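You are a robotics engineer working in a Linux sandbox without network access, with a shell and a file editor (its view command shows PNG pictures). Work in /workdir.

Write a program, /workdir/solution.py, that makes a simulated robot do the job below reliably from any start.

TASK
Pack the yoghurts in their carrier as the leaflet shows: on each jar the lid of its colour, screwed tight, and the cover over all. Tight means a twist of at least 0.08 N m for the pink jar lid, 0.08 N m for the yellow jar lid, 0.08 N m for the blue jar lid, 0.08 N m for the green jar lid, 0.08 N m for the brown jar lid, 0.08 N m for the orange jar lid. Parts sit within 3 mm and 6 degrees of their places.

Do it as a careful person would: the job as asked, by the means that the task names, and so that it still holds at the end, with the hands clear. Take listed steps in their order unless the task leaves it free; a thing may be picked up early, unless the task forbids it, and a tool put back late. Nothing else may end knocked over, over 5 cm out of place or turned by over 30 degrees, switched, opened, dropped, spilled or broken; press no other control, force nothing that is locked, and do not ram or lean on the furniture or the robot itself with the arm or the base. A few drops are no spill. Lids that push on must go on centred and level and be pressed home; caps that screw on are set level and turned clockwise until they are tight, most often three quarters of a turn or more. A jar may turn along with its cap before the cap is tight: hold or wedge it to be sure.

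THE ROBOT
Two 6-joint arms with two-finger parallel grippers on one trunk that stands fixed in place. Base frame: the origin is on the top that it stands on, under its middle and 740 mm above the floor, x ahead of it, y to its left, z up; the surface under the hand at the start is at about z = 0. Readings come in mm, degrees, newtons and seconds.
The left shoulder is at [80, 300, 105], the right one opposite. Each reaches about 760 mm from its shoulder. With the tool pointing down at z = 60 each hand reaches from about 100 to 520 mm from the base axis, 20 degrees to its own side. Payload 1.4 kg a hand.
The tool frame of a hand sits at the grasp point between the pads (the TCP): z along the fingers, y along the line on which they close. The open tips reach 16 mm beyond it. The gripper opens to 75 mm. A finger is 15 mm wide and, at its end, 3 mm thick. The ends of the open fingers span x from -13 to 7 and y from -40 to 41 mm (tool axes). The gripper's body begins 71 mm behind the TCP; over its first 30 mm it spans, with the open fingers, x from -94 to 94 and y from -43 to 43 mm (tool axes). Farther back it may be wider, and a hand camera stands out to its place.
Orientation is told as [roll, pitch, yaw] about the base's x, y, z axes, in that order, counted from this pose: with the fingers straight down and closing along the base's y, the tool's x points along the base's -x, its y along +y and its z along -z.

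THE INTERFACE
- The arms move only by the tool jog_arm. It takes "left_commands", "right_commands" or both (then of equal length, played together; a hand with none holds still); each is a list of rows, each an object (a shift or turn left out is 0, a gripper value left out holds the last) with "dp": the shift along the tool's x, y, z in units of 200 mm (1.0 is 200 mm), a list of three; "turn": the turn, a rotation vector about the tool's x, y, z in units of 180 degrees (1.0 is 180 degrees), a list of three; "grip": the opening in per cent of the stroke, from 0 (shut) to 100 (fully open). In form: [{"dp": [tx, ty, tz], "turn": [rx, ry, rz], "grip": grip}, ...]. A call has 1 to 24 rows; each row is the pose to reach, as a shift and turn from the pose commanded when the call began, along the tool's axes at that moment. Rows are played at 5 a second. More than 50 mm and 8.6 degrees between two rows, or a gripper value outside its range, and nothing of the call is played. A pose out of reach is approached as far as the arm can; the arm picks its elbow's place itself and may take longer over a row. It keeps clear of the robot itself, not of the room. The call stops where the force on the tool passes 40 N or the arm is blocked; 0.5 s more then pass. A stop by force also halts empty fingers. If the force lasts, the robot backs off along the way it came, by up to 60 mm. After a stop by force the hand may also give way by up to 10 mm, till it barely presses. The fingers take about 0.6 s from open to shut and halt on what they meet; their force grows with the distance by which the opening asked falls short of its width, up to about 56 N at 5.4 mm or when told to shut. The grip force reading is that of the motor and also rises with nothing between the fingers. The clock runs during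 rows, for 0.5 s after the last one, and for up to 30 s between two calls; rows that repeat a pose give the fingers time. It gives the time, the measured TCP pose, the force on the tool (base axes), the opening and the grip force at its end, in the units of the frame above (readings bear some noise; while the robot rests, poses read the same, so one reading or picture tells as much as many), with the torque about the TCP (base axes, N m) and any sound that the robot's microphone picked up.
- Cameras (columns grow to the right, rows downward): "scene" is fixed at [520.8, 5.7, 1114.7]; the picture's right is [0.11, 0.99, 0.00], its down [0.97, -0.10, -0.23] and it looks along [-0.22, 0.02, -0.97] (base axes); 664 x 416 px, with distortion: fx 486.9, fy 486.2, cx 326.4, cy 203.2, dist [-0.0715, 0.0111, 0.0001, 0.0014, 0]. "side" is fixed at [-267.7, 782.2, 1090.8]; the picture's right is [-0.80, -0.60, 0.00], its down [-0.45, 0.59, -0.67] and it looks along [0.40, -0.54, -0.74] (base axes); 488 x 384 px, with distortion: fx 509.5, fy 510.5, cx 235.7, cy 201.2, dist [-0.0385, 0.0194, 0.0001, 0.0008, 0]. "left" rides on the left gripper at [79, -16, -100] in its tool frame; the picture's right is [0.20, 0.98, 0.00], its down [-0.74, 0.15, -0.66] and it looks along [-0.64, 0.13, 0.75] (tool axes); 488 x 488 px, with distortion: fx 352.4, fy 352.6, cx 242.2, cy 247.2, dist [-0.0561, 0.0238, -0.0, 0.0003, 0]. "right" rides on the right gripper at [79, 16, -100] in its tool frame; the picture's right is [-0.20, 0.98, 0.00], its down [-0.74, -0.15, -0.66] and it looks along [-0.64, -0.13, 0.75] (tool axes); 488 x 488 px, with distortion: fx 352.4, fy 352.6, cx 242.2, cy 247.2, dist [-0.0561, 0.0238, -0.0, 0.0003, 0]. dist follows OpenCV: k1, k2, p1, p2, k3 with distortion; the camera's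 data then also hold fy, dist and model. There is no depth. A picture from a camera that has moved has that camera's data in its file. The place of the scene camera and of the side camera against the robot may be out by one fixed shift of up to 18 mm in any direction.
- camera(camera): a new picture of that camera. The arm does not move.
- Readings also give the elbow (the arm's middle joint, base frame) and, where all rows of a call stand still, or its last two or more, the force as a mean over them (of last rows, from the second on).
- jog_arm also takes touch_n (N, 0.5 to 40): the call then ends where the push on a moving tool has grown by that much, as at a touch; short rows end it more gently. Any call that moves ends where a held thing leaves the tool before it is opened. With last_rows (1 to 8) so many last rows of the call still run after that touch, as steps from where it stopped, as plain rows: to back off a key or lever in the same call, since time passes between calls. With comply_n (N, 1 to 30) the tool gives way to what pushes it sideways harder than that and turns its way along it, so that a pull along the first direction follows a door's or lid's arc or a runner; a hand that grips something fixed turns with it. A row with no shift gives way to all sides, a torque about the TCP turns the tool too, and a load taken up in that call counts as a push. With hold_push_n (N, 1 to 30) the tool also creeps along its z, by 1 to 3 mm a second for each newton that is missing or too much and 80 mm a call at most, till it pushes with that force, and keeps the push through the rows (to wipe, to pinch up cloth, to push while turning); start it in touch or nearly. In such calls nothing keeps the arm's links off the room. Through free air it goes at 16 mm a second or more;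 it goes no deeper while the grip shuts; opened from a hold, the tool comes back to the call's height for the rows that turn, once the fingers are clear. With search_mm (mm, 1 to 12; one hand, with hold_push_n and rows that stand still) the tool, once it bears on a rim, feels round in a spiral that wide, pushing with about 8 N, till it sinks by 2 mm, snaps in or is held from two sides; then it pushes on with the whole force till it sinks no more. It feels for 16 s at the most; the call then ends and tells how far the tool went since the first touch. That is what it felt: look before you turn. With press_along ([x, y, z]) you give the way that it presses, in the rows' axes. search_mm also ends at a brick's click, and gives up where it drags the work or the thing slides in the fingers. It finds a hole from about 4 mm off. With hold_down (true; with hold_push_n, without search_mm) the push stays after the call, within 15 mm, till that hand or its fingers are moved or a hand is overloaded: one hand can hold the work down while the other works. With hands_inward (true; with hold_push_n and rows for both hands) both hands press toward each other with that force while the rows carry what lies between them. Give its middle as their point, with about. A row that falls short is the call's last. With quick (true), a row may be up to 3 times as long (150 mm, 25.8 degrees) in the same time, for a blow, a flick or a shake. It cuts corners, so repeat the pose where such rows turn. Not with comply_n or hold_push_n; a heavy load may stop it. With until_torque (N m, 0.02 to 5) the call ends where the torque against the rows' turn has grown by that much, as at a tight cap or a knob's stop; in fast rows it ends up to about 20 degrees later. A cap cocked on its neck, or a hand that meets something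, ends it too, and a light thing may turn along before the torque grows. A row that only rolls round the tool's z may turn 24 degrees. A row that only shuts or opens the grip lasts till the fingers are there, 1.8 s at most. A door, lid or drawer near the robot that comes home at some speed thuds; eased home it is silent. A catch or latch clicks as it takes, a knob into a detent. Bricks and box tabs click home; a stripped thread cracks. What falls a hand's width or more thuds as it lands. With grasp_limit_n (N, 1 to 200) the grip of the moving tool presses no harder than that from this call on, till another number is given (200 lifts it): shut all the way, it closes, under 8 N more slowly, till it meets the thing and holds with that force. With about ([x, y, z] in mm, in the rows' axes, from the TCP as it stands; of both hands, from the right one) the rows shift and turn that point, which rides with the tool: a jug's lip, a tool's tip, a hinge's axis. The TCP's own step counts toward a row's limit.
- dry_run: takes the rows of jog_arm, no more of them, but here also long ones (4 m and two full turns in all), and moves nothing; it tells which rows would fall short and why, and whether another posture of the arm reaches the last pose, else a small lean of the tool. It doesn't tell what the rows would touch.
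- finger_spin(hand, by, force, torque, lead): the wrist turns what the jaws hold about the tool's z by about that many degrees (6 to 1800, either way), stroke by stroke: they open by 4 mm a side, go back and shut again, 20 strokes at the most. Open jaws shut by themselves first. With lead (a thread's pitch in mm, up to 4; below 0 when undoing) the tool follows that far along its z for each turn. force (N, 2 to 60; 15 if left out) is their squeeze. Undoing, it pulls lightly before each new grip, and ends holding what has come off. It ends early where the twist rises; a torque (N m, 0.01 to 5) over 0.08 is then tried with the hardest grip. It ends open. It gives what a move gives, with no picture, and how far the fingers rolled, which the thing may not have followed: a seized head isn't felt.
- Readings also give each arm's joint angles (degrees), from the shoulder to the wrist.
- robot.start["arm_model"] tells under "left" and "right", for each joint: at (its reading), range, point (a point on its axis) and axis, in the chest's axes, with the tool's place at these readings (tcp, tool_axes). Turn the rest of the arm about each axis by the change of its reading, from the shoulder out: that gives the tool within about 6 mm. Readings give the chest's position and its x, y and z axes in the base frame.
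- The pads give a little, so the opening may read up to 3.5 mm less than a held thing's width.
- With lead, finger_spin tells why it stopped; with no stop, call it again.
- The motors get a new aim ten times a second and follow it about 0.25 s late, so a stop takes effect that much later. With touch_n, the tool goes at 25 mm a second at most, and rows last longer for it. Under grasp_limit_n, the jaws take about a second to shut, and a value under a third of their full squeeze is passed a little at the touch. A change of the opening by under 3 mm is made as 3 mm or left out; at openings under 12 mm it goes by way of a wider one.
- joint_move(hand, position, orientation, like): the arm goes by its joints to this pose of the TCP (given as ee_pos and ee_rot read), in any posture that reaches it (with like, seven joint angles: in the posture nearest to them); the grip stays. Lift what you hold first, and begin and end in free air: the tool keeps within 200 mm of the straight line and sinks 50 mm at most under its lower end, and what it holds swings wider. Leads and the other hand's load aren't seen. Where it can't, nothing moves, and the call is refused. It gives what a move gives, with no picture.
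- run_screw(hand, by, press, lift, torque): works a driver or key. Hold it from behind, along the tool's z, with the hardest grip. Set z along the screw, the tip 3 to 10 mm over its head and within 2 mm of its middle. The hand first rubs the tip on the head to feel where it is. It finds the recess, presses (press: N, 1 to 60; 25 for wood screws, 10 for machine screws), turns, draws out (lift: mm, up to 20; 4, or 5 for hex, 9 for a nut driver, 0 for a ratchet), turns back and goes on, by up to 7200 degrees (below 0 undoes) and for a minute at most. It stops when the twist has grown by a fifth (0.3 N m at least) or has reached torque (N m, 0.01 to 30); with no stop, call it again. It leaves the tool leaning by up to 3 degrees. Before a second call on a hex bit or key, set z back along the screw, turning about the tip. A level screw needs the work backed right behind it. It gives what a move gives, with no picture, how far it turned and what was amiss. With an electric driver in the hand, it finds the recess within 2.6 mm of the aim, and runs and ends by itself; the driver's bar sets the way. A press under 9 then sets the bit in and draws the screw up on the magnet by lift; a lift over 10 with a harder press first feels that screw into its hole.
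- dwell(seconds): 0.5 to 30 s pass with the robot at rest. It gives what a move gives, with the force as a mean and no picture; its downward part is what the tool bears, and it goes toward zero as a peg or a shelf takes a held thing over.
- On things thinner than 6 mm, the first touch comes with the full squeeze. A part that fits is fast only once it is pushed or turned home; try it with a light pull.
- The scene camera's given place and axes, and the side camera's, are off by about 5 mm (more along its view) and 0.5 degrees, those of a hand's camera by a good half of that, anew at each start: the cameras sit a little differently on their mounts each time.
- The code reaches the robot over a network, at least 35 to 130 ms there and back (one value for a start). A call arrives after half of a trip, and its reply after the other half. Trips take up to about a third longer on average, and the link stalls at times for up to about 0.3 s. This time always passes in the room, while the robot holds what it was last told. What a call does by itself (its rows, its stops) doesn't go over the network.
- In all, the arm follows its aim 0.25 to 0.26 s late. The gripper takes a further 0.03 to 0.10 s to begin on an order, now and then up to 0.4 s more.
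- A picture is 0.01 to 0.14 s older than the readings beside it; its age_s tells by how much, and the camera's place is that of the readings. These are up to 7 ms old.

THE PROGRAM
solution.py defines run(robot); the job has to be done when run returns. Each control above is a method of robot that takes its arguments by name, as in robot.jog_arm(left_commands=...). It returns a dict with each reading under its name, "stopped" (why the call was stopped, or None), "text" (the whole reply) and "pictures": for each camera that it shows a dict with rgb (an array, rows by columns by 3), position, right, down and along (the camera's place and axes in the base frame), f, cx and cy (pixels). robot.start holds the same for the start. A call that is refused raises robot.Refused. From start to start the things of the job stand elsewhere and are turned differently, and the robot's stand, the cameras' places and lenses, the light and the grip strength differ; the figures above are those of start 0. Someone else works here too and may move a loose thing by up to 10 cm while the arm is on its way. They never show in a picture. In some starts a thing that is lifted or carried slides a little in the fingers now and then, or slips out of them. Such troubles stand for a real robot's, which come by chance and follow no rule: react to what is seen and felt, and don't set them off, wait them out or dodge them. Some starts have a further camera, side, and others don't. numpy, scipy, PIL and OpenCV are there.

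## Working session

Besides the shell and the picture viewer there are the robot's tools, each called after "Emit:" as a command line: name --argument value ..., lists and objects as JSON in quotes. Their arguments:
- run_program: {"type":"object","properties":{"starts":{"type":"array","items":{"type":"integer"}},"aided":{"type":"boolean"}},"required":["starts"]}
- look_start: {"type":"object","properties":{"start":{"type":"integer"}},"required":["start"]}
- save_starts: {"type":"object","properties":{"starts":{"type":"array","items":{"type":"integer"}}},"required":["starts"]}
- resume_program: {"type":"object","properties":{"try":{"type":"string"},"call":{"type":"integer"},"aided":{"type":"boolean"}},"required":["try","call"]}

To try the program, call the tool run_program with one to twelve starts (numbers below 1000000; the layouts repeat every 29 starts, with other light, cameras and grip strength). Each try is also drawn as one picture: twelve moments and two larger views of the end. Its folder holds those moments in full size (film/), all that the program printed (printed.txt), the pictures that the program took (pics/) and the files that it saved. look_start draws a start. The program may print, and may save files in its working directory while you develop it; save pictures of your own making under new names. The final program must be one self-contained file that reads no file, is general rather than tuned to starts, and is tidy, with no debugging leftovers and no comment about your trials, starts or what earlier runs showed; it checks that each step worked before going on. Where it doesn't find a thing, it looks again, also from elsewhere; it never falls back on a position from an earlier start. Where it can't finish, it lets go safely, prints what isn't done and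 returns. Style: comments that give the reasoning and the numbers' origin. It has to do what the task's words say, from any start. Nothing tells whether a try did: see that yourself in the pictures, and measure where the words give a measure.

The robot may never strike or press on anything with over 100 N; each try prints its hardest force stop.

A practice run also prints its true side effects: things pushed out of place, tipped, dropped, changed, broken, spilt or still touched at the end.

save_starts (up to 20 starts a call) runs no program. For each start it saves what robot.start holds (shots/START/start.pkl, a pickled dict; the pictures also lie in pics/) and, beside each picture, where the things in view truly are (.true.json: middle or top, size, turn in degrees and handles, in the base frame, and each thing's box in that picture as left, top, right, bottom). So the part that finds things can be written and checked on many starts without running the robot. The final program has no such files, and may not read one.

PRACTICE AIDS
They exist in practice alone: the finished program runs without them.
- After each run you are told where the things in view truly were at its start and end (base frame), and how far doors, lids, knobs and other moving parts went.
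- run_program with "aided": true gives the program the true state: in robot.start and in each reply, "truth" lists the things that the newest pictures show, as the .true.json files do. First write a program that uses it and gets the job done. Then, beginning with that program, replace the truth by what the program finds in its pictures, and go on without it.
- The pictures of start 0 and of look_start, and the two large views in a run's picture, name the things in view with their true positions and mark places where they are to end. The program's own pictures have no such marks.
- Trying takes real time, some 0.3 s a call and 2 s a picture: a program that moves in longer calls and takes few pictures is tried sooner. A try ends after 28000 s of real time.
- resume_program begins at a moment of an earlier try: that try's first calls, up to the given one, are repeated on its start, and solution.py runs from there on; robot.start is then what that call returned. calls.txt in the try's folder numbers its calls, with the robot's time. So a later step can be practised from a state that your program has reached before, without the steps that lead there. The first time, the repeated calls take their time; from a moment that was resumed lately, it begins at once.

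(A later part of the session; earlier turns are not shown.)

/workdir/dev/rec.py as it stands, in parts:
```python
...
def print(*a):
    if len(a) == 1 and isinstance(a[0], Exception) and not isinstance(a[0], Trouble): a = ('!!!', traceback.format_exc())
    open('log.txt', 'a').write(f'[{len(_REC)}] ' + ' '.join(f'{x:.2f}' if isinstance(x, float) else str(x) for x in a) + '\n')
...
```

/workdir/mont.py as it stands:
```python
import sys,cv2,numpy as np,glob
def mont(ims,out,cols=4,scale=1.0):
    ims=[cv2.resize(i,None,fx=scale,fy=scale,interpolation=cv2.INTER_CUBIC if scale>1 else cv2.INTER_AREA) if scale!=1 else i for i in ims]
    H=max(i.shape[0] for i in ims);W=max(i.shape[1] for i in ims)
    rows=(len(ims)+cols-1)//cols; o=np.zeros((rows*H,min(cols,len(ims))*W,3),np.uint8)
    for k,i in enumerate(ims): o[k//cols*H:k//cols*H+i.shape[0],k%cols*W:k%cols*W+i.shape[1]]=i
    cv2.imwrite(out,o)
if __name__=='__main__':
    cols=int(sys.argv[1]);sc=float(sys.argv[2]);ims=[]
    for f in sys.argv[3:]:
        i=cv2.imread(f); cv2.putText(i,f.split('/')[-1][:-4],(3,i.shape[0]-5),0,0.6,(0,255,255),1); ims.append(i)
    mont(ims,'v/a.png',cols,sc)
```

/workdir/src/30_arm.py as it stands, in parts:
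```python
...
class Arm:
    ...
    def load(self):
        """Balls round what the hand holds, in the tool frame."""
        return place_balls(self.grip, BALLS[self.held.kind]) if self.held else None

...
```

```bash
cd /workdir && cat src/75_track.py; cat dl.py; cat b25.py; cat dev/rec.py
```

```text
# ---------------------------------------------------------------- knowing where the things are

class Tracker(Observer):
    """Finds the things, and checks in every picture that they are still where they were."""

    def in_the_way(self, *but):
        """Prisms round the things that may hide something, a little lean so that they spare their own edges."""
        prisms = [prism for thing in self.room.things if thing.at is not None and thing not in but
                  for prism in thing.prisms(less=2.5)]
        return prisms + [prism for arm in self.arms if arm.held not in but for prism in arm.load_prisms(arm.q)]

    def survey(self):
        self.wake()
        views = self.calibrate_on_carrier()
        for view in self.sweep(self.table_cells(), earlier=list(views)):
            views.append(view)
            self.note_carrier(view, search=False)
        self.recalibrate(views)
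        self.sightings.clear()
        self.room.board = see_board(views)
        self.room.leaflets, self.room.wall = see_fixtures(views, self.room.board)
        self.find([thing for thing in self.room.things if thing.at is None], views)

    def resting(self, thing, at):
        """A prior for a thing that seems to stand flat, or None. Only on the board's rim is a slight tilt real."""
        floor, to_rim = (value[0] for value in self.room.floor_under(at[None, :3, 3]))
        height = floor + {'jar': JAR_HALF[2], 'lid': LID_HALF, 'cover': COVER_HALF[2]}[thing.kind]
        if tilt(at) > (14 if to_rim > 36 else 8) or at[2, 3] > height + 14:
            return None
        spread = 2.5 if to_rim > 6 else 12
        return lambda poses: np.c_[np.degrees(poses[:, :2, 2]), (poses[:, 2, 3] - height) / spread]

    def track(self, thing, views):
        """Updates a loose thing's pose, if the last of these views shows it about where it was."""
        prisms = self.in_the_way(thing)
        at, share = refit(thing, thing.at, views, self.resting(thing, thing.at), prisms)
        if share > .45:
            thing.at, thing.doubted = thing.alike(at, thing.at), False
        return share > .45

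    def packed(self):
        return [thing for thing in self.room.things if thing.seat is not None]

    def laden_outline(self, at, view):
        """What is packed hides some of the carrier's edges, but has edges of its own."""
        parts = [edges for thing in self.packed() for edges in moved_edges(outline_of(thing), at, thing.seat, view)]
        for edges in parts:
            edges.weight *= .5
        return carrier_outline(at, view) + parts

    def put_carrier(self, at):
        self.carrier.at = at
        for thing in self.packed():
            thing.at = at @ thing.seat

    def track_carrier(self, view):
        """Refines the carrier's pose from whatever shows of it, and tells whether nothing speaks against it.

        From one posture to the next an arm finds it within 1.5 mm and half a degree of the same place."""
        arm = view.arm
        self.put_carrier(arm.landmark)
        at, support = snap(arm.landmark, [view], self.laden_outline, (7, 5, 3, 2, 2),
                           staying_near(arm.landmark, 1.5, .5), self.in_the_way(self.carrier))
        on_steps, seen = support[0]
        if on_steps < .45 * (seen - 15):
            return False
        self.put_carrier(at)
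        arm.landmark = arm.landmark @ twist(untwist(inv(arm.landmark) @ at) * on_steps / (on_steps + 100))
        return True

    def search_carrier(self, view):
        """Looks for the carrier anywhere in a view, and tells whether it is there."""
        others = self.in_the_way(self.carrier, *self.packed())
        at = see_carrier(view, view.arm.landmark, True, outline=self.laden_outline, prisms=lambda at: others + [
            prism for thing in self.packed() for prism in thing.prisms(at @ thing.seat, 2.5)])
        if at is None:
            return False
        moved = untwist(inv(view.arm.landmark) @ at)
        if norm(moved[:2]) > 3 or abs(moved[5]) > 1:
            for arm in self.arms:
                arm.landmark = arm.landmark @ shift(*moved[:2]) @ turn(2, moved[5])
        self.put_carrier(view.arm.landmark)
        return True

    def track_held(self, view):
        """Updates the pose of the held lid or jar in the hand, where it may have slid or swung between the pads."""
        arm, thing = view.arm, view.arm.held
        across, play = (thing.side_held(arm.grip), 1.5) if arm.holds_squarely else (arm.grip[1, :3], 8)

        def colour_at(grips, loops):
            return np.array(loops[thing.kind].overlap(loop_pose(thing, view.tool @ grips), view, thing.colour))

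        def size(grips):
            return (norm(arm.grip[:3, 3] - view.eye[:3, 3]) / norm(grips[..., :3, 3] - view.eye[:3, 3])) ** 2

        def fit(grip, reaches):
            def between_pads(poses):
                now = inv(view.tool) @ poses
                return np.c_[now[:, 1, 3] / 1.5, np.degrees(now[:, 1, :3] - across) / play,
                             (now[:, :3, 3] - grip[:3, 3]) / 5, np.degrees(now[:, :3, 2] - grip[:3, 2]) / 5]

            at, share = refit(thing, view.tool @ grip, [view], between_pads, reaches=reaches, held=True)
            grip = inv(view.tool) @ at
            shown, coloured = colour_at(grip, SIDES)
            return share * coloured / (shown + 30) * min(size(grip), 1), grip

        worth, grip = fit(arm.grip, (3, 2, 1.5, 1, 1))
        if worth < .65:
            slips = np.array(combinations(*[np.arange(-21, 22, 3)] * 2, np.arange(-40, 41, 8)))
            grips = shift(slips[0], 0, slips[1]) @ pose(p=arm.grip[:3, 3]) @ turn(1, slips[2]) @ pose(arm.grip[:3, :3])
            gain = size(grips) * ([-.5, 1] @ (colour_at(grips, SIDES) + colour_at(grips, LOOPS)))
            gain -= [1, 1, .25] @ slips ** 2 / 12
            worth += .03
            for count in range(24):
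                best = np.argmax(gain)
                gain[[1, 1, .2] @ (slips - slips[:, [best]]) ** 2 < 50] = -np.inf
                worth, grip = max((worth, grip), fit(grips[best], (4, 3, 2, 1, 1)), key=lambda fit: fit[0])
                if worth > .72 - count / 200:
                    break
        if norm(untwist(inv(grip) @ arm.grip)[:5]) > 3:         # the prior has held it back
            worth, grip = max((worth - .05, grip), fit(grip, (3, 2, 1, 1)), key=lambda fit: fit[0])
        if worth > .5:
            arm.grip = thing.alike(grip, arm.grip)
        return worth > .5

    def track_cover(self, view, guess, swing_axis=None):
        """The pose of the cover over the carrier, or None. The guess rests on the other arm's calibration, and
        the cover may have swung between that arm's pads."""
        def fit(start):
            at, support = snap(start, [view], hovering_outline(self.carrier.at), (10, 7, 4, 2.5, 1.5, 1.5),
                               staying_near(start, 4, 1.5), self.in_the_way(self.cover))
            return support[0, 0] / (support[0, 1] + 6), at

        share, at = fit(guess)
        if share < .65 and swing_axis is not None:
            swings = swing_axis @ shift(*combinations((-10, 0, 10), [0], (0, 7))) @ turn(1, np.c_[[-12, -6, 0, 6, 12]])
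            fits = [fit(start) for start in (swings @ inv(swing_axis) @ guess).reshape(-1, 4, 4)]
            share, at = max([(share + .05, at)] + fits, key=lambda fit: fit[0])
        return at if share > .45 else None

    def notice(self, view):
        """Doubts the things that should show plainly in this view and don't."""
        for thing in self.room.things if self.room.board is not None else ():
            if thing.at is None or thing.seat is not None or thing.doubted or thing.doubts > 1:
                continue
            if norm(thing.at[:3, 3] - view.at[:3, 3]) > 400:
                continue
            prisms = self.in_the_way(thing)
            if thing.kind in LOOPS:
                at, loop = loop_pose(thing, thing.at), LOOPS[thing.kind]
                shown, coloured = loop.overlap(at, view, thing.colour)
                gone = shown > 450 and coloured < .2 * shown and not hidden(view, carry(at, loop.ring[::4]), prisms).any()
            else:
                outline = cover_outline if thing is self.cover else carrier_outline
                on_steps, seen = snap(thing.at, [view], outline, (5, 3, 1.5), level_prior(2), prisms)[1][0]
                gone = seen > (50 if thing is self.cover else 120) and on_steps < .4 * seen
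            if gone:
                thing.doubt()

    def look_closely(self, place, thing, unlike=(), arm=None):
        """A view of a thing at a place, from a side unlike the given camera positions, by this arm if it can."""
        large = thing.kind not in LOOPS
        points = sunflower(12) * 125 + np.outer(np.resize([-45, 45], 12), UP) if large else sunflower(12) * 42
        points = place + np.r_[np.zeros((1, 3)), points]
        axis = UP if thing.at is None else thing.at[:3, 2]
        options = []
        for candidate in self.free_arms():
            q, cost = self.viewpoints(candidate, [place], (260, 310, 360) if large else (180, 215, 250, 300, 360))
            if len(q):
                shows, way = self.in_sight(candidate, q, points, [thing])
                cost += 10 * (1 - shows.mean(1)) + (norm(way[:, 0]) / (260 if large else 170)) ** 2
                cost += 4 * crowding(np.sin(np.radians(angle_between(way[:, 0], axis))), .7)
                cost += sum(3 * crowding(angle_between(way[:, 0], camera - place), 45) for camera in unlike)
                options.append((candidate, q, cost + (norm(q - candidate.q) / 200) ** 2 + 2 * (candidate is not arm)))
        for option in sorted(options, key=lambda option: option[2].min()):
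            view = self.look_from(*option)
            if view:
                return [view]
        return []

    def look_twice(self, place, thing, arm=None):
        views = self.look_closely(place, thing, arm=arm)
        return views + self.look_closely(place, thing, [view.at[:3, 3] for view in views], arm)

    def weigh_mouth(self, jar, at, views):
        """The pose with the mouth at the end that all looks so far speak for. A good look is worth about 0.06."""
        jar.evidence = min(jar.evidence + mouth_up(jar.colour, loop_pose(jar, at), views) * min(len(views), 2), .3)
        at, jar.evidence = at if jar.evidence >= 0 else upended(at), abs(jar.evidence)
        return at

    def accept(self, thing, worth, at, views):
        if worth <= .35:
            return False
        if thing is not self.cover:
            views = best_views(views, at[:3, 3], thing.colour)
        if thing.kind == 'jar':
            along = 0 if thing.at is None else thing.at[:3, 2] @ at[:3, 2]
            if abs(along) < .85:
                thing.evidence = .1 * (tilt(at) < 65)
            at = self.weigh_mouth(thing, upended(at) if along <= -.85 else at, views)
        thing.at = at
        self.track(thing, views)
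        thing.doubted = worth < .5
        return True

    def identify(self, things, views):
        """Finds these things in the views. Places that have a missing colour but no clear shape get a closer look."""
        if self.cover in things:
            self.accept(self.cover, *see_cover(views, self.room, self.carrier.at), views[-1:])
        unclear = []
        for colour in POCKETS:
            pair = self.lids[colour], self.jars[colour]

            def missing():
                return [thing for thing in pair if thing in things and thing.at is None]

            def known():
                return [thing for thing in pair if thing.at is not None]

            for place in colour_places(views, colour, self.room, known) if missing() else ():
                worth, at, thing = max(((*find_pot(thing, place, views), thing) for thing in missing()),
                                       key=lambda fit: fit[0])
                if not self.accept(thing, worth, at, views):
                    unclear.append((place, pair))
                if not missing():
                    break
        for place, pair in unclear:
            missing = [thing for thing in pair if thing in things and thing.at is None]
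            close = self.look_twice(place, missing[0]) if missing else []
            known = [thing for thing in pair if thing.at is not None]
            for place in colour_places(close, pair[0].colour, self.room, lambda: known):
                worth, at, thing = max(((*find_pot(thing, place, close), thing) for thing in missing),
                                       key=lambda fit: fit[0])
                if self.accept(thing, worth, at, close):
                    break

    def find(self, things, views=(), near=None):
        """Looks for things: in the given views, near a place, and then all over the table, twice."""
        for thing in things:
            thing.at, thing.doubted = None, False
        cells = self.table_cells()
        areas = [cells, cells] if near is None else [cells[norm((cells - near)[:, :2]) < 150], cells, cells]
        views = list(views)
        while True:
            if views:
                self.identify([thing for thing in things if thing.at is None], views)
            if not areas or all(thing.at is not None for thing in things):
                return
            views = list(self.sweep(areas.pop(0), 2.))

    def find_carrier_again(self):
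        tried, self.carrier.doubted = [], False
        for way in 0, 0, 100, 100, 100:
            place = self.carrier.at[:3, 3] + way * rot(2, 120 * len(tried))[:, 0]
            for view in self.look_closely(place, self.carrier, tried):
                if self.search_carrier(view):
                    return
                tried.append(view.at[:3, 3])
        raise Trouble('the carrier was not found again')

    def locate(self, thing, arm=None, unlike=()):
        """Makes sure of a loose thing's pose by looking at it anew, and gives the views that show it."""
        for _ in range(2):
            if thing.at is None:
                self.find([thing])
            if thing.at is None:
                break
            before = thing.at
            views = self.look_closely(before[:3, 3], thing, unlike, arm)
            sure = views and not thing.doubted and (thing.kind != 'jar' or tilt(before) < 30)
            if sure and self.track(thing, views) and norm(untwist(inv(before) @ thing.at)) < 9:
                return views
            views += self.look_closely(before[:3, 3], thing, [view.at[:3, 3] for view in views], arm)
            if views:
                fit = fit_cover(before, views) if thing is self.cover else find_pot(thing, before[:3, 3], views)
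                if self.accept(thing, *fit, views):
                    thing.doubted = False
                    thing.doubts *= norm((thing.at - before)[:3, 3]) < 15
                    return views
            self.find([thing], views, before[:3, 3])
        raise Trouble(f'the {thing.name} was not found')

    def review(self):
        """Looks after the things that are in doubt."""
        for thing in self.room.things:
            if thing.doubted and thing is self.carrier:
                self.find_carrier_again()
            elif thing.doubted and thing.at is not None:
                self.locate(thing)
"""offline loader"""
import glob,pickle,sys,time,os
for _f in sorted(glob.glob('/workdir/src/*.py')): exec(compile(open(_f).read(),_f,'exec'))
from mont import mont
np.set_printoptions(precision=2,suppress=True,linewidth=220)
class FakeRobot:
    Refused=Exception
    def __init__(s,start): s.start=start
def load_rec(f):
    out=[]
    with open(f,'rb') as h:
        while True:
            try: e=pickle.load(h)
            except EOFError: return out
            out+=e if isinstance(e,list) else [e]
class Run:
    def __init__(s,d):
        s.dir=d if '/' in d else glob.glob('/workdir/runs/'+d)[0]; s.rec=load_rec(s.dir+'/rec.pkl')
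    def at(s,k):
        """packer as it stood when call k was made (readings after it); .view if it was a picture"""
        p=Packer(FakeRobot(s.rec[0]['reply'])); p.truth={}
        for e in s.rec[:k+1]:
            if 'reply' in e:
                p.link.readings.update(e['reply'])
                for t in e['reply'].get('truth') or []: p.truth[t['name']]=t
        st=s.rec[k]['state']; p.by={t.name:t for t in p.room.things}
        for a in p.arms:
            a.__dict__.update(st['arms'][a.name]); a.held=a.held and p.by[a.held]
        for n,v in st['things'].items(): t=p.by[n]; t.at,t.seat,t.doubted,t.doubts=v
        p.room.board,p.room.wall,p.room.leaflets=st['room']
        p.view=s.view(k,p); return p
    def view(s,k,p):
        for c,q in s.rec[k].get('pics',{}).items():
            for a in p.arms:
                if a.name==c:
                    w=[e['reply'][c+'_gripper_width'] for e in s.rec[:k+1] if c+'_gripper_width' in e.get('reply',{})][-1]
                    v=View(a,dict(q,rgb=cv2.imdecode(q['rgb'],1)),[x for o in p.arms for x in (o.trunk(o.q) if o is a else o.prisms(o.q))]); v.opening=w; v.k=k; return v
    def shots(s,tag=''): return [k for k,e in enumerate(s.rec) if e['control']=='camera' and tag in e.get('tag','')]
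def bgr(v): return np.ascontiguousarray(v.rgb[...,::-1])
def dots(im,uv,c=(0,0,255),s=1,r=1):
    for p in np.reshape(uv,(-1,2)):
        if np.isfinite(p).all() and abs(p).max()<5000: cv2.circle(im,tuple(int(x) for x in np.round(((p+.5)*s-.5)*16)),int(16*r),c,-1,cv2.LINE_AA,4)
    return im
def big(im,s): return cv2.resize(im,None,fx=s,fy=s,interpolation=cv2.INTER_CUBIC)
def draw(p,v,s=1,held=True):
    im=big(bgr(v),s)
    for t in p.room.things:
        at=t.at
        for a in p.arms:
            if a.held is t and held: at=a.tool@a.grip
        if at is None: continue
        for e in (carrier_outline if t.kind=='carrier' else outline_of(t))(at,v):
            if len(e.points): dots(im,v.project(carry(at,e.points)),(0,0,255) if t.kind!='carrier' else (255,0,0),s,.8)
    cv2.putText(im,str(v.k),(3,18),0,.6,(0,255,255),2); return im
from dl import *
for name,ks in (('019_start28',(375,376,377,383,388,389,391)),('019_start23',(956,957,1041)),('019_start27',(466,477))):
    r=Run(name)
    for k in ks:
        e=r.rec[k]; p=r.at(k); h='left' if e['kw'].get('left_commands') else 'right'; arm=[a for a in p.arms if a.name==h][0]; o=[a for a in p.arms if a is not arm][0]
        T,sh,el,wr,hub,ah=skeleton(arm.base,arm.q)
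        print(name,k,e['tag'],h,'q',arm.q.round(),'tcp',T[:3,3].round(),'elbow',el.round(),'wrist',wr.round(),'hub',hub.round(),'ahead',ah.round(2),'other q',o.q.round())
        print('     wall',p.room.wall[:3,3].round(),round(heading(p.room.wall),1),'leaflets',[l[:2,3].round() for l in p.room.leaflets],'link gaps',gaps(link_balls(arm.base,arm.q),p.room.fixtures()+p.room.obstacles(arm,now=True)).round(),[l for l in e['reply']['text'].split('\n') if 'leant' in l])


# ---- practice hooks
import builtins, pickle, time, traceback, os, functools, resource
np.set_printoptions(precision=1, suppress=True, linewidth=220)
_REC, _T0, _P = [], time.time(), [None]
def print(*a):
    if len(a) == 1 and isinstance(a[0], Exception) and not isinstance(a[0], Trouble): a = ('!!!', traceback.format_exc())
    open('log.txt', 'a').write(f'[{len(_REC)}] ' + ' '.join(f'{x:.2f}' if isinstance(x, float) else str(x) for x in a) + '\n')
def _put(e):
    _REC.append(0)
    with open('rec.pkl', 'ab') as f: pickle.dump(e, f)
    if len(_REC) > _MAXCALLS or time.time() - _T0 > _MAXREAL: raise SystemExit('practice limit')
_MAXCALLS, _MAXREAL = 1300, 3300
def _state():
    p = _P[0]
    return dict(arms={a.name: dict(offsets=a.offsets, mount=a.mount, base=a.base, white=a.white, aim=a.aim, aim_known=a.aim_known, first_q=a.first_q, landmark=a.landmark, grip=a.grip, held=a.held and a.held.name) for a in p.arms},
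                things={t.name: (t.at, t.seat, t.doubted, t.doubts) for t in p.room.things}, room=(p.room.board, p.room.wall, p.room.leaflets))
_call = Link.call
def _rec_call(self, control, **kw):
    t0 = time.time(); st = _state()
    if time.process_time() > 900: raise SystemExit('practice cpu limit')
    try: reply = _call(self, control, **kw)
    except Trouble as e:
        _put(dict(control=control, kw=kw, refused=str(e), state=st)); raise
    d = {k: v for k, v in reply.items() if k not in ('pictures', 'arm_model')}
    pics = {c: dict(p, rgb=cv2.imencode('.png', p['rgb'])[1]) for c, p in (reply.get('pictures') or {}).items()}
    _put(dict(control=control, kw=kw, reply=d, pics=pics, real=time.time() - t0, tag=getattr(self, 'tag', ''), state=st))
    for t in reply.get('truth') or []: self.truth[t['name']] = t
    for l in reply.get('text', '').split('\n'):
        if any(w in l for w in ('leant', 'out of reach', 'sound', 'heard', 'thud', 'crack')): print('!!', l[:200])
    if reply.get('stopped') and 'until_torque' not in kw: print('!! stopped', reply['stopped'])
    return reply
Link.call = _rec_call
_init = Observer.__init__
def _rec_init(self, robot):
    _init(self, robot); _P[0] = self; self.link.truth = {t['name']: t for t in robot.start.get('truth') or []}
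    _put(dict(control='start', kw={}, reply={k: v for k, v in robot.start.items() if k not in ('pictures', 'arm_model')},
                     pics={c: dict(p, rgb=cv2.imencode('.png', p['rgb'])[1]) for c, p in (robot.start.get('pictures') or {}).items()}))
Observer.__init__ = _rec_init
def _dump(): pass
def _tn(t): return {'jar': f'{t.colour} yoghurt jar', 'lid': f'{t.colour} jar lid', 'cover': 'carrier cover', 'carrier': 'yoghurt carrier'}[t.kind]
def _err(t, at=None):
    at = t.at if at is None else at
    T = _P[0].link.truth.get(_tn(t))
    if at is None: return f'{t.name}: unknown'
    s = f'{t.name} {at[:3, 3].round()} tilt {tilt(at):.0f}'
    return s + (f" err {(at[:3, 3] - T['centre']).round()} truetilt {T['tilt']}" if T else '')
def _rel(t):
    T, C = (_P[0].link.truth.get(_tn(x)) for x in (t, _P[0].carrier))
    if not T or not C: return ''
    y = C['yaw'] + 180 * round((heading(_P[0].carrier.at) - C['yaw']) / 180)
    return f"true off seat {(np.array(T['centre']) - C['centre']) @ rot(2, y) - seat_of(t)[:3, 3]} yaw {wrap(T['yaw'] - C['yaw'], 90):.0f} tilt {T['tilt']}"
def _trace(cls, name, before=None, after=None):
    f = getattr(cls, name, None)
    if f is None: return
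    @functools.wraps(f)
    def g(self, *a, **k):
        link = _P[0].link; old = getattr(link, 'tag', ''); link.tag = old + '/' + name
        if before: print(name, before(self, *a, **k))
        try: r = f(self, *a, **k)
        finally: link.tag = old
        if after:
            s = after(self, r, *a, **k)
            if s: print(name, '->', s)
        return r
    setattr(cls, name, g)
def _pitch(t, grasp): return f'pitch {np.degrees(np.arctan2(grasp[2, 0], -grasp[2, 2])):.0f} h {grasp[2, 3]:.0f}'
_trace(Packer, 'survey', after=lambda s, r: '\n   ' + '\n   '.join(_err(t) + (' doubted' if t.doubted else '') for t in s.room.things))
_trace(Packer, 'pack', lambda s, t: f'==== {t.name} real {time.time() - _T0:.0f} cpu {time.process_time():.0f} mem {resource.getrusage(0).ru_maxrss // 1000}', lambda s, r, t: f'{t.done} {_rel(t)}')
_trace(Packer, 'find', lambda s, things, *a, **k: [t.name for t in things][:3])
_trace(Packer, 'locate', after=lambda s, r, t, *a, **k: f'{len(r)} views ' + _err(t))
_trace(Packer, 'take', lambda s, arm, t, g, v: f'{arm.name} {_pitch(t, g)} askew {t.askew(inv(g)):.0f}', lambda s, r, arm, t, g, v: f'w {arm.width} {_pitch(t, inv(arm.grip))} grip {arm.grip[:3, 3]} ' + _err(t, arm.tool @ arm.grip))
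_trace(Packer, 'set_down', lambda s, arm, at: f'{at[:3, 3]} tilt {tilt(at):.0f}')
_trace(Packer, 'look_at_work', after=lambda s, r, arm: f'off seat {(inv(s.seat(arm.held)) @ arm.tool @ arm.grip)[:3, 3]} tilt {tilt(inv(s.seat(arm.held)) @ arm.tool @ arm.grip):.1f} yaw {wrap(heading(inv(s.seat(arm.held)) @ arm.tool @ arm.grip), 90):.1f} grip {arm.grip[:3, 3]} {_pitch(0, inv(arm.grip))} | {_rel(arm.held)}')
_trace(Packer, 'track_held', after=lambda s, r, v: '' if r else 'not seen')
_trace(Packer, 'make_room', lambda s, t, k: t.name)
for _n in ('line_up', 'approach', 'seat_jar', 'seat_lid', 'seat_cover', 'tighten', 'swing_back', 'regrip_lid', 'calibrate_on_carrier', 'review', 'back_off', 'fetch', 'watch_cover'): _trace(Packer, _n)
_hd = lambda s, arm: (lambda o: f'at {o[:3, 3]} tilt {tilt(o):.1f} yaw {wrap(heading(o), 90):.1f} F {arm.reading("ft_force")}')(inv(s.seat(arm.held)) @ arm.tool @ arm.grip)
_trace(Packer, 'sink', after=lambda s, r, arm, *a: _hd(s, arm))
_trace(Packer, 'feel_round', after=lambda s, r, arm, *a: _hd(s, arm))
_play = Arm.play
def _rec_play(self, q, opening=None, **o):
    b = self.tool; r = _play(self, q, opening, **o)
    if 'until_torque' in o: print('   stroke', len(q), 'turned', -heading(self.tool @ inv(b)), 'before', self.held.turned, (r or '')[:18], 'h', _P[0].height(self), self.reading('wrist_torque'), 'w', self.width)
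    return r
Arm.play = _rec_play
_run = run
def run(robot):
    try: _run(robot)
    except BaseException: print(traceback.format_exc())
    print(f'END real {time.time() - _T0:.0f} cpu {time.process_time():.0f}'); _dump()
```

```bash
cd /workdir && python3 b25.py; ls runs/019_start28; cat runs/019_start28/printed.txt | tail -20; cat b24.py; python3 - <<'E'
import json
d=json.load(open('/workdir/start0/pics/000_scene.true.json'))
print(type(d)); 
for t in (d if isinstance(d,list) else d.get('things',[])): print({k:v for k,v in t.items() if k not in('box',)})
E
```

```text
019_start28 375 /pack/fetch right q [ 59. -15. 121.  77.  -8.  74.] tcp [ 197. -180.  123.] elbow [  21. -344.  361.] wrist [ 152. -129.  355.] hub [ 151. -131.  281.] ahead [ 0.52  0.85 -0.04] other q [ -6. -55. 118.  75.   4.   5.]
     wall [ 375. -450.    0.] 2.0 leaflets [array([ 603., -182.]), array([619., 258.])] link gaps [30. 30. 30. 30. 30. 30. 30.] []
019_start28 376 /pack/fetch/take right q [ 42. -30. 132.  71.   4.  83.] tcp [ 189. -214.  102.] elbow [ -36. -377.  335.] wrist [ 150. -207.  344.] hub [ 157. -201.  270.] ahead [0.73 0.67 0.12] other q [ -6. -55. 118.  75.   4.   5.]
     wall [ 375. -450.    0.] 2.0 leaflets [array([ 603., -182.]), array([619., 258.])] link gaps [30. 30. 19. 30. 30. 30. 30.] ['the right forearm leant on something, up to 21 N']
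019_start28 377 /pack/back_off right q [ 41. -30. 122.  81.   4.  84.] tcp [ 188. -218.  146.] elbow [ -36. -375.  336.] wrist [ 149. -212.  388.] hub [ 156. -206.  314.] ahead [0.74 0.66 0.12] other q [ -6. -55. 118.  75.   4.   5.]
     wall [ 375. -450.    0.] 2.0 leaflets [array([ 603., -182.]), array([619., 258.])] link gaps [30. 30. 21. 30. 30. 30. 30.] ['the right forearm leant on something, up to 6 N']
019_start28 383 /pack/fetch/take right q [ 22. -41. 141.  68.  18. 109.] tcp [ 196. -226.   87.] elbow [ -93. -359.  307.] wrist [ 140. -263.  323.] hub [ 154. -258.  251.] ahead [0.9  0.37 0.21] other q [ -6. -55. 118.  75.   4.   5.]
     wall [ 375. -450.    0.] 2.0 leaflets [array([ 603., -182.]), array([619., 258.])] link gaps [30. 30. 30. 30. 30. 30. 30.] ['the right forearm leant on something, up to 6 N']
019_start28 388 /pack/fetch/take right q [ 29. -38. 152.  50.  18. 102.] tcp [ 199. -206.   34.] elbow [ -76. -370.  316.] wrist [ 140. -250.  269.] hub [ 157. -240.  198.] ahead [0.84 0.47 0.26] other q [ -6. -55. 118.  75.   4.   5.]
     wall [ 375. -450.    0.] 2.0 leaflets [array([ 603., -182.]), array([619., 258.])] link gaps [30. 30. 27. 30. 30. 30. 30.] ['the right forearm leant on something, up to 11 N']
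019_start28 389 /pack/fetch/take right q [ 30. -38. 153.  50.  18. 102.] tcp [ 196. -205.   32.] elbow [ -75. -372.  316.] wrist [ 139. -248.  267.] hub [ 156. -239.  195.] ahead [0.84 0.48 0.25] other q [ -6. -55. 118.  75.   4.   5.]
     wall [ 375. -450.    0.] 2.0 leaflets [array([ 603., -182.]), array([619., 258.])] link gaps [30. 30. 26. 30. 30. 30. 30.] ['the right forearm leant on something, up to 8 N']
019_start28 391 /pack/fetch/take right q [ 23. -41. 142.  67.  19. 109.] tcp [ 193. -223.   81.] elbow [ -92. -361.  307.] wrist [ 139. -262.  317.] hub [ 153. -256.  245.] ahead [0.9  0.39 0.21] other q [ -6. -55. 118.  75.   4.   5.]
     wall [ 375. -450.    0.] 2.0 leaflets [array([ 603., -182.]), array([619., 258.])] link gaps [30. 30. 30. 30. 30. 30. 30.] ['the right forearm leant on something, up to 8 N']
019_start23 956 /pack/locate/find left q [  9.  44.  61.  81. -63.  64.] tcp [507. 206. 178.] elbow [262. 335. 297.] wrist [511. 375. 291.] hub [504. 374. 218.] ahead [ 0.98  0.16 -0.1 ] other q [  0. -55. 118.  76.   0.   0.]
     wall [ 315. -504.    0.] 2.0 leaflets [array([ 549., -250.]), array([549., 190.])] link gaps [30. 30. 30. 30. 30. 30. 30.] ['the left forearm leant on something, up to 8 N']
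019_start23 957 /pack/locate/find left q [ 11.  41.  62.  83. -50.  84.] tcp [508. 229. 165.] elbow [250. 338. 307.] wrist [498. 384. 313.] hub [491. 383. 239.] ahead [ 0.98  0.18 -0.09] other q [  0. -55. 118.  76.   0.   0.]
     wall [ 315. -504.    0.] 2.0 leaflets [array([ 549., -250.]), array([549., 190.])] link gaps [30. 30. 30. 30. 30. 30. 27.] ['the left forearm leant on something, up to 33 N']
019_start23 1041 /pack/locate/find left q [ 12.  38.  64.  75. -55.  73.] tcp [517. 239. 188.] elbow [240. 342. 315.] wrist [486. 396. 324.] hub [491. 397. 250.] ahead [0.97 0.21 0.07] other q [ -0. -55. 118.  75.   0.   1.]
     wall [ 315. -504.    0.] 2.0 leaflets [array([ 549., -250.]), array([549., 190.])] link gaps [30. 30. 30. 30. 30. 30. 25.] ['the left forearm leant on something, up to 15 N']
019_start27 466 /pack/fetch/take left q [-82.  31.  95.   8.  13. -20.] tcp [ 193. -212.   40.] elbow [ 89. 146. 329.] wrist [123. -84. 233.] hub [ 130. -136.  181.] ahead [ 0.1  -0.7   0.71] other q [ -1. -54. 118.  74.   1.   1.]
     wall [ 376. -444.    0.] -1.0 leaflets [array([ 602., -168.]), array([602., 272.])] link gaps [30. 13. 30. 29. 23. 30. 30.] []
019_start27 477 /pack/fetch/take left q [-82.  31.  95.   8.  12. -20.] tcp [ 194. -213.   39.] elbow [ 90. 146. 329.] wrist [124. -85. 232.] hub [ 132. -137.  180.] ahead [ 0.1  -0.7   0.71] other q [ -1. -54. 118.  74.   1.   1.]
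     wall [ 376. -444.    0.] -1.0 leaflets [array([ 602., -168.]), array([602., 272.])] link gaps [30. 13. 30. 29. 24. 30. 30.] []
calls.txt
film
film.png
log.txt
pics
printed.txt
rec.pkl
solution.py
from dl import *
tn=lambda t:{'jar': f'{t.colour} yoghurt jar', 'lid': f'{t.colour} jar lid', 'cover': 'carrier cover'}[t.kind]
for d in sorted(glob.glob('runs/01[569]_*')):
    if not os.path.exists(d+'/rec.pkl'): continue
    r=Run('./'+d)
    for k,e in enumerate(r.rec):
        if 'left the tool' in str((e.get('reply') or {}).get('stopped')):
            p=r.at(k); h='left' if e['kw'].get('left_commands') else 'right'; arm=[a for a in p.arms if a.name==h][0]; t=arm.held
            p0=r.at(k-1); a0=[a for a in p0.arms if a.name==h][0]
            nxt=[x for f in r.rec[k+1:k+30] for x in (f.get('reply') or {}).get('truth') or [] if x['name']==tn(t)]
            print(d[5:],k,e['tag'],t.name,e['reply']['stopped'][:18],'of',len(e['kw'][h+'_commands']),'from',(a0.tool@arm.grip)[:3,3].round(),'at',(arm.tool@arm.grip)[:3,3].round(),'ends',nxt and (nxt[0]['centre'],nxt[0]['tilt']),'thud' in e['reply']['text'])Traceback (most recent call last):
  File "<stdin>", line 2, in <module>
FileNotFoundError: [Errno 2] No such file or directory: '/workdir/start0/pics/000_scene.true.json'
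```

```bash
cd /workdir && grep -l "leant" runs/*/log.txt | head -50; grep -h "leant" runs/01[5-9]*/log.txt | cut -c1-220 | head -40; cat src/55_table.py
```

```text
runs/019_start23/log.txt
runs/019_start28/log.txt
[957] !! the left forearm leant on something, up to 8 N
[958] !! the left forearm leant on something, up to 33 N
[1042] !! the left forearm leant on something, up to 15 N
[377] !! the right forearm leant on something, up to 21 N
[378] !! the right forearm leant on something, up to 6 N
[384] !! the right forearm leant on something, up to 6 N
[389] !! the right forearm leant on something, up to 11 N
[390] !! the right forearm leant on something, up to 8 N
[391] !! the right forearm leant on something, up to 8 N
[392] !! the right forearm leant on something, up to 8 N


# ---------------------------------------------------------------- seeing the board, the leaflets, the wall and the cover

class Mosaic:
    """A level grid over the table, on which all views are laid over each other."""

    def __init__(self, z, cell):
        self.corner, self.cell = np.array([60., -600.]), cell
        x, y = np.meshgrid(np.arange(60, 720, cell), np.arange(-600, 600, cell), indexing='ij')
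        self.points = np.stack([x, y, np.full_like(x, z)], -1)

    def layers(self, views, image):
        """For each view its image on the grid, NaN where it shows nothing."""
        layers = []
        for view in views:
            pixels = view.project(self.points)
            shows = (sample(view.free, pixels) > .9) & (norm(self.points - view.at[:3, 3]) < 560)
            layers.append(np.where(shows, sample(image(view), pixels), np.nan))
        return np.array(layers, np.float32)

    def read(self, values, points):
        return sample(values, (points[..., 1::-1] - self.corner[::-1]) / self.cell)


def quantile(layers, share):
    """The quantile of the layers that show each cell."""
    count = np.isfinite(layers).sum(0)
    return np.take_along_axis(np.sort(layers, 0), (np.maximum(count - 1, 0) * share + .5).astype(int)[None], 0)[0]


def see_board(views):
    """Cork and table have one colour, but the board's rim is a line on which all views agree."""
    mosaic = Mosaic(2 * BOARD_HALF[2], 2.5)
    layers = mosaic.layers(views, lambda view: view.lightness)
    wood = (quantile(mosaic.layers(views, lambda view: view.blueness), .5) < -.2).astype(np.uint8)
    wood = cv2.erode(wood, np.ones((5, 5)))     # the leaflets' feet are such lines too, but white on one side
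    slopes = [wood * np.nan_to_num(np.minimum(abs(quantile(np.gradient(layers, axis=k), .5)), .15)) for k in (1, 2)]
    offsets, fits = np.arange(-130, 131.), []
    for yaw in np.arange(-10, 10.1, .5):
        frame, score, middle = shift(370, 0, BOARD_HALF[2]) @ turn(2, yaw), 0, np.zeros(3)
        for k in 0, 1:
            points = np.zeros((2, len(offsets), 100, 3))
            points[..., k] = (offsets + [[-BOARD_HALF[k]], [BOARD_HALF[k]]])[..., None]
            points[..., 1 - k] = np.linspace(-.9, .9, 100) * BOARD_HALF[1 - k]
            lines = np.sqrt(mosaic.read(slopes[k], carry(frame, points)).mean(2)).sum(0)        # both rims must show
            score, middle[k] = score + lines.max(), offsets[lines.argmax()]
        fits.append((score, frame @ shift(*middle)))
    return max(fits, key=lambda fit: fit[0])[1]


def see_fixtures(views, board):
    """The feet of the two leaflets and of the wall: lines beyond the board at which the wood ends. Between the table
    and the wall there is a gap of some 15 mm."""
    mosaic = Mosaic(0, 2.5)
    blueness = np.clip(quantile(mosaic.layers(views, lambda view: view.blueness), .3), -.35, -.1)

    def foot(start, outward, half, most_yaw):
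        gone, yaw = combinations(np.arange(0, 170, 2), np.arange(-most_yaw, most_yaw + .1))
        frames = pose(rot(2, yaw), start + gone[:, None] * outward)
        line = np.outer(np.linspace(-half, half, 60), np.cross(UP, outward))
        steps = sum(np.sign(d) * mosaic.read(blueness, carry(frames, line + d * outward)) for d in (-15, -4, 4, 15))
        return frames[np.argmax(np.nan_to_num(steps).mean(1))]

    x, y = board[:2, 3]
    ahead, right = np.array([1., 0, 0]), np.array([0., -1, 0])
    return ([foot(np.array([x + BOARD_HALF[0], y + side, 0]), ahead, 190, 6) for side in (-220, 220)],
            foot(np.array([x, y - BOARD_HALF[1], 0]), right, 200, 3) @ shift(y=-14))


def box_silhouette(box, at, view, spacing):
    """Points on the edges of a box that bound it in the view, their directions, and the way to its middle."""
    camera, parts = carry(inv(at @ box.at), view.at[None, :3, 3])[0], []
    for axis, first, second in itertools.product(range(3), (-1, 1), (-1, 1)):
        i, j = (axis + 1) % 3, (axis + 2) % 3
        if (first * camera[i] > box.half[i]) != (second * camera[j] > box.half[j]):
            points = np.zeros((max(int(2 * box.half[axis] / spacing), 2), 3))
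            points[:, axis] = np.linspace(3 - box.half[axis], box.half[axis] - 3, len(points))
            points[:, i], points[:, j] = first * box.half[i], second * box.half[j]
            parts.append((carry(box.at, points), np.tile(np.eye(3)[axis], (len(points), 1)), -unit(points)))
    return map(np.concatenate, zip(*parts))


def bar_edges(at, view, weight):
    creamy = view.cached('creamy', lambda: view.lightness - 2 * view.blueness)
    return Edges(*box_silhouette(COVER_BAR, at, view, 4), creamy, .06, weight)


def cover_outline(at, view):
    """The cover is a clear blue box with a white bar on top."""
    return [Edges(*box_silhouette(COVER_BODY, at, view, 7), view.blueness, .03), bar_edges(at, view, .7)]


def hovering_outline(carrier):
    """In front of the carrier, the step from wood to white could pass for the cover's edge. So there only what is
    bluer than white counts. The cover's rounded edges make it look a millimetre smaller all round."""
    def outline(at, view):
        points, along, inward = box_silhouette(Prism(COVER_BODY.at, COVER_BODY.half - (1, 1, .2)), at, view, 7)
        over = hidden(view, view.on_level(view.project(carry(at, points)), 0), [Prism(carrier, CARRIER_HALF + 7)])
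        bluer = view.cached('bluer', lambda: np.clip(view.blueness, -.05, .15))
        return [Edges(points[over], along[over], inward[over], bluer, .02, .5),
                Edges(points[~over], along[~over], inward[~over], view.blueness, .03), bar_edges(at, view, 1.3)]
    return outline


def level_prior(degrees):
    return lambda poses: np.degrees(poses[:, :2, 2]) / degrees


def fit_cover(guess, views, reaches=(10, 7, 4, 2.5, 1.5), prisms=()):
    """The share of the cover's outline that is there, and its pose."""
    at, support = snap(guess, views, cover_outline, reaches, level_prior(1.5), prisms)
    on_steps, seen = support.sum(0)
    return on_steps / (seen + 15), at


def see_cover(views, room, carrier):
    """At the level of its top the cover is bluish in every view, and what lies round it is not."""
    mosaic = Mosaic(78, 5.)
    blue = (np.clip(quantile(mosaic.layers(views, lambda view: view.blueness), .25), -.3, 0) + .15) / .15
    blue[Prism(carrier, CARRIER_HALF + (0, 0, 60)).distance(mosaic.points) < 0] = -.5
    below = mosaic.points.reshape(-1, 3) * (1, 1, 0)
    blue[Prism(room.board, BOARD_HALF + (40, 30, 20)).distance(below).reshape(blue.shape) > 0] = 0      # floor, wall
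    blue = np.nan_to_num(blue)
    grid = np.stack(np.meshgrid(*[np.arange(-34, 35) * mosaic.cell] * 2, indexing='ij'), -1)
    guesses = []
    for yaw in range(-180, 0, 4):
        outside = (abs(grid @ rot(2, yaw)[:2, :2]) - COVER_HALF[:2]).max(-1)
        match = cv2.filter2D(blue, -1, np.select([outside < -25, outside < 0, outside < 20], [.4, 1, -1.], 0),
                             borderType=cv2.BORDER_CONSTANT)
        guesses.append((match.max(), yaw, below[match.argmax()]))
    fits, tried = [], []
    for _, yaw, middle in sorted(guesses, key=lambda guess: -guess[0]):
        if len(tried) < 8 and all(abs(wrap(yaw - other, 180)) > 10 for other in tried):
            tried.append(yaw)
            guess = shift(*middle[:2], 2 * BOARD_HALF[2] + COVER_HALF[2]) @ turn(2, yaw)
            shown = [sample(view.free, view.project(carry(guess, TOP_RIM[0]))).mean() * sharpness(view, middle)
                     for view in views]
            fits.append(fit_cover(guess, [views[k] for k in np.argsort(shown)[-5:]], (16, 10, 7, 4, 2.5, 1.5)))
    return max(fits, key=lambda fit: fit[0])
```

View /workdir/runs/019_start28/film.png

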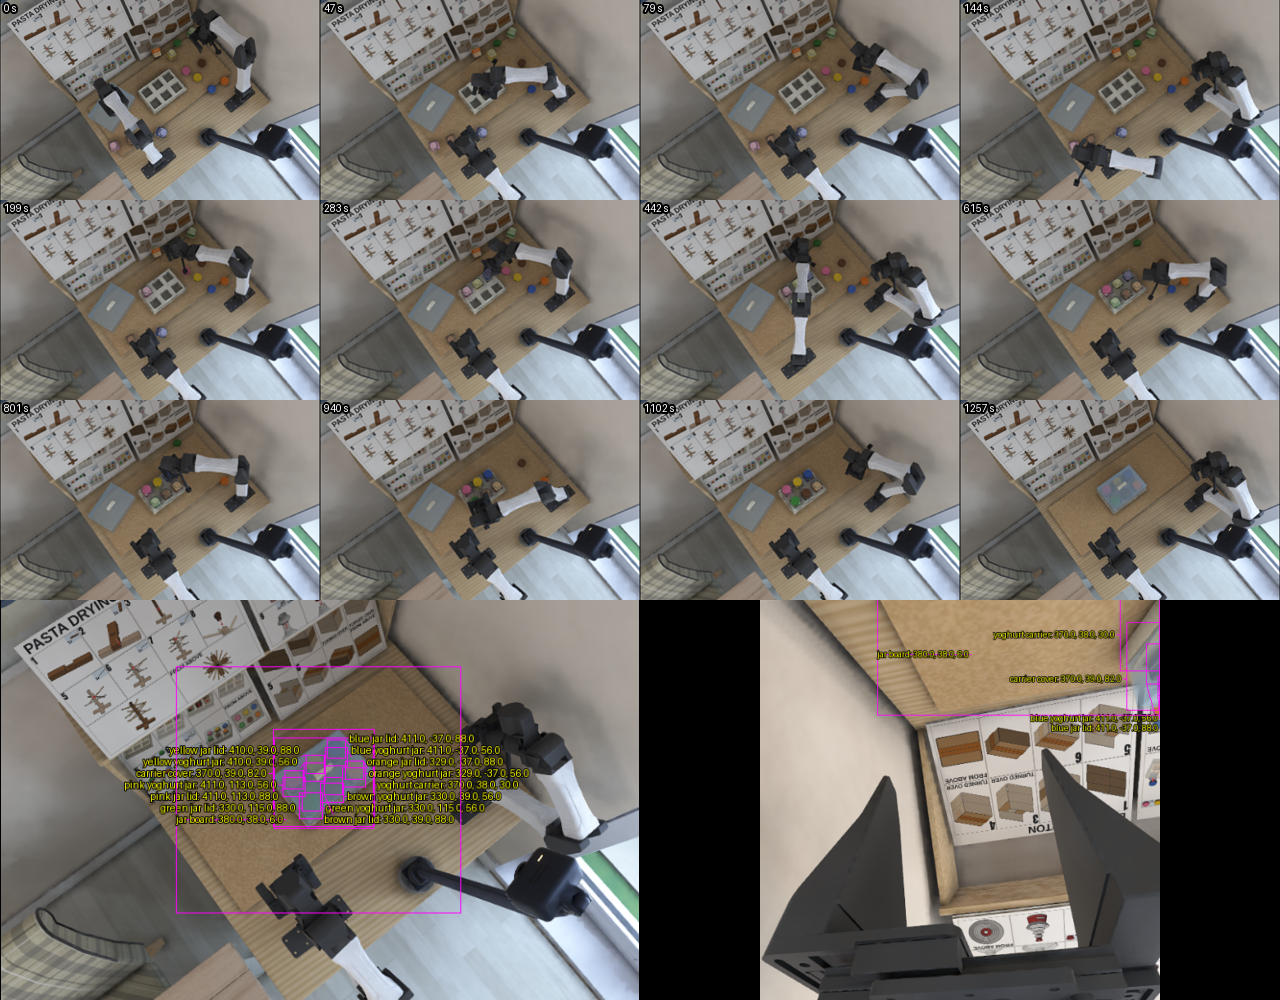

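```bash
cd /workdir && ls runs/019_start28/film runs/019_start23/film; ls shots | head -40; ls shots/28/ shots/28/pics; sed -n 372,380p runs/019_start28/calls.txt | cut -c1-200
```

```text
runs/019_start23/film:
00_0s.png
01_58s.png
02_112s.png
03_204s.png
04_324s.png
05_502s.png
06_771s.png
07_953s.png
08_1181s.png
09_1454s.png
10_1793s.png
11_2139s.png

runs/019_start28/film:
00_0s.png
01_47s.png
02_79s.png
03_144s.png
04_199s.png
05_283s.png
06_442s.png
07_615s.png
08_801s.png
09_940s.png
10_1102s.png
11_1257s.png
0
1
10
11
12
13
14
15
16
17
18
19
2
20
21
22
23
24
25
26
27
28
29
3
30
31
32
33
34
35
36
37
38
39
4
5
6
7
8
9
shots/28/:
pics
start.pkl

shots/28/pics:
000_left.json
000_left.png
000_left.true.json
000_right.json
000_right.png
000_right.true.json
000_scene.json
000_scene.png
000_scene.true.json
000_side.json
000_side.png
000_side.true.json
372 707.7 s jog_arm
373 708.5 s joint_move
374 708.6 s camera
375 708.9 s dry_run
376 710.5 s jog_arm
377 712.1 s jog_arm
378 712.3 s dry_run
379 714.0 s jog_arm
380 714.8 s joint_move
```

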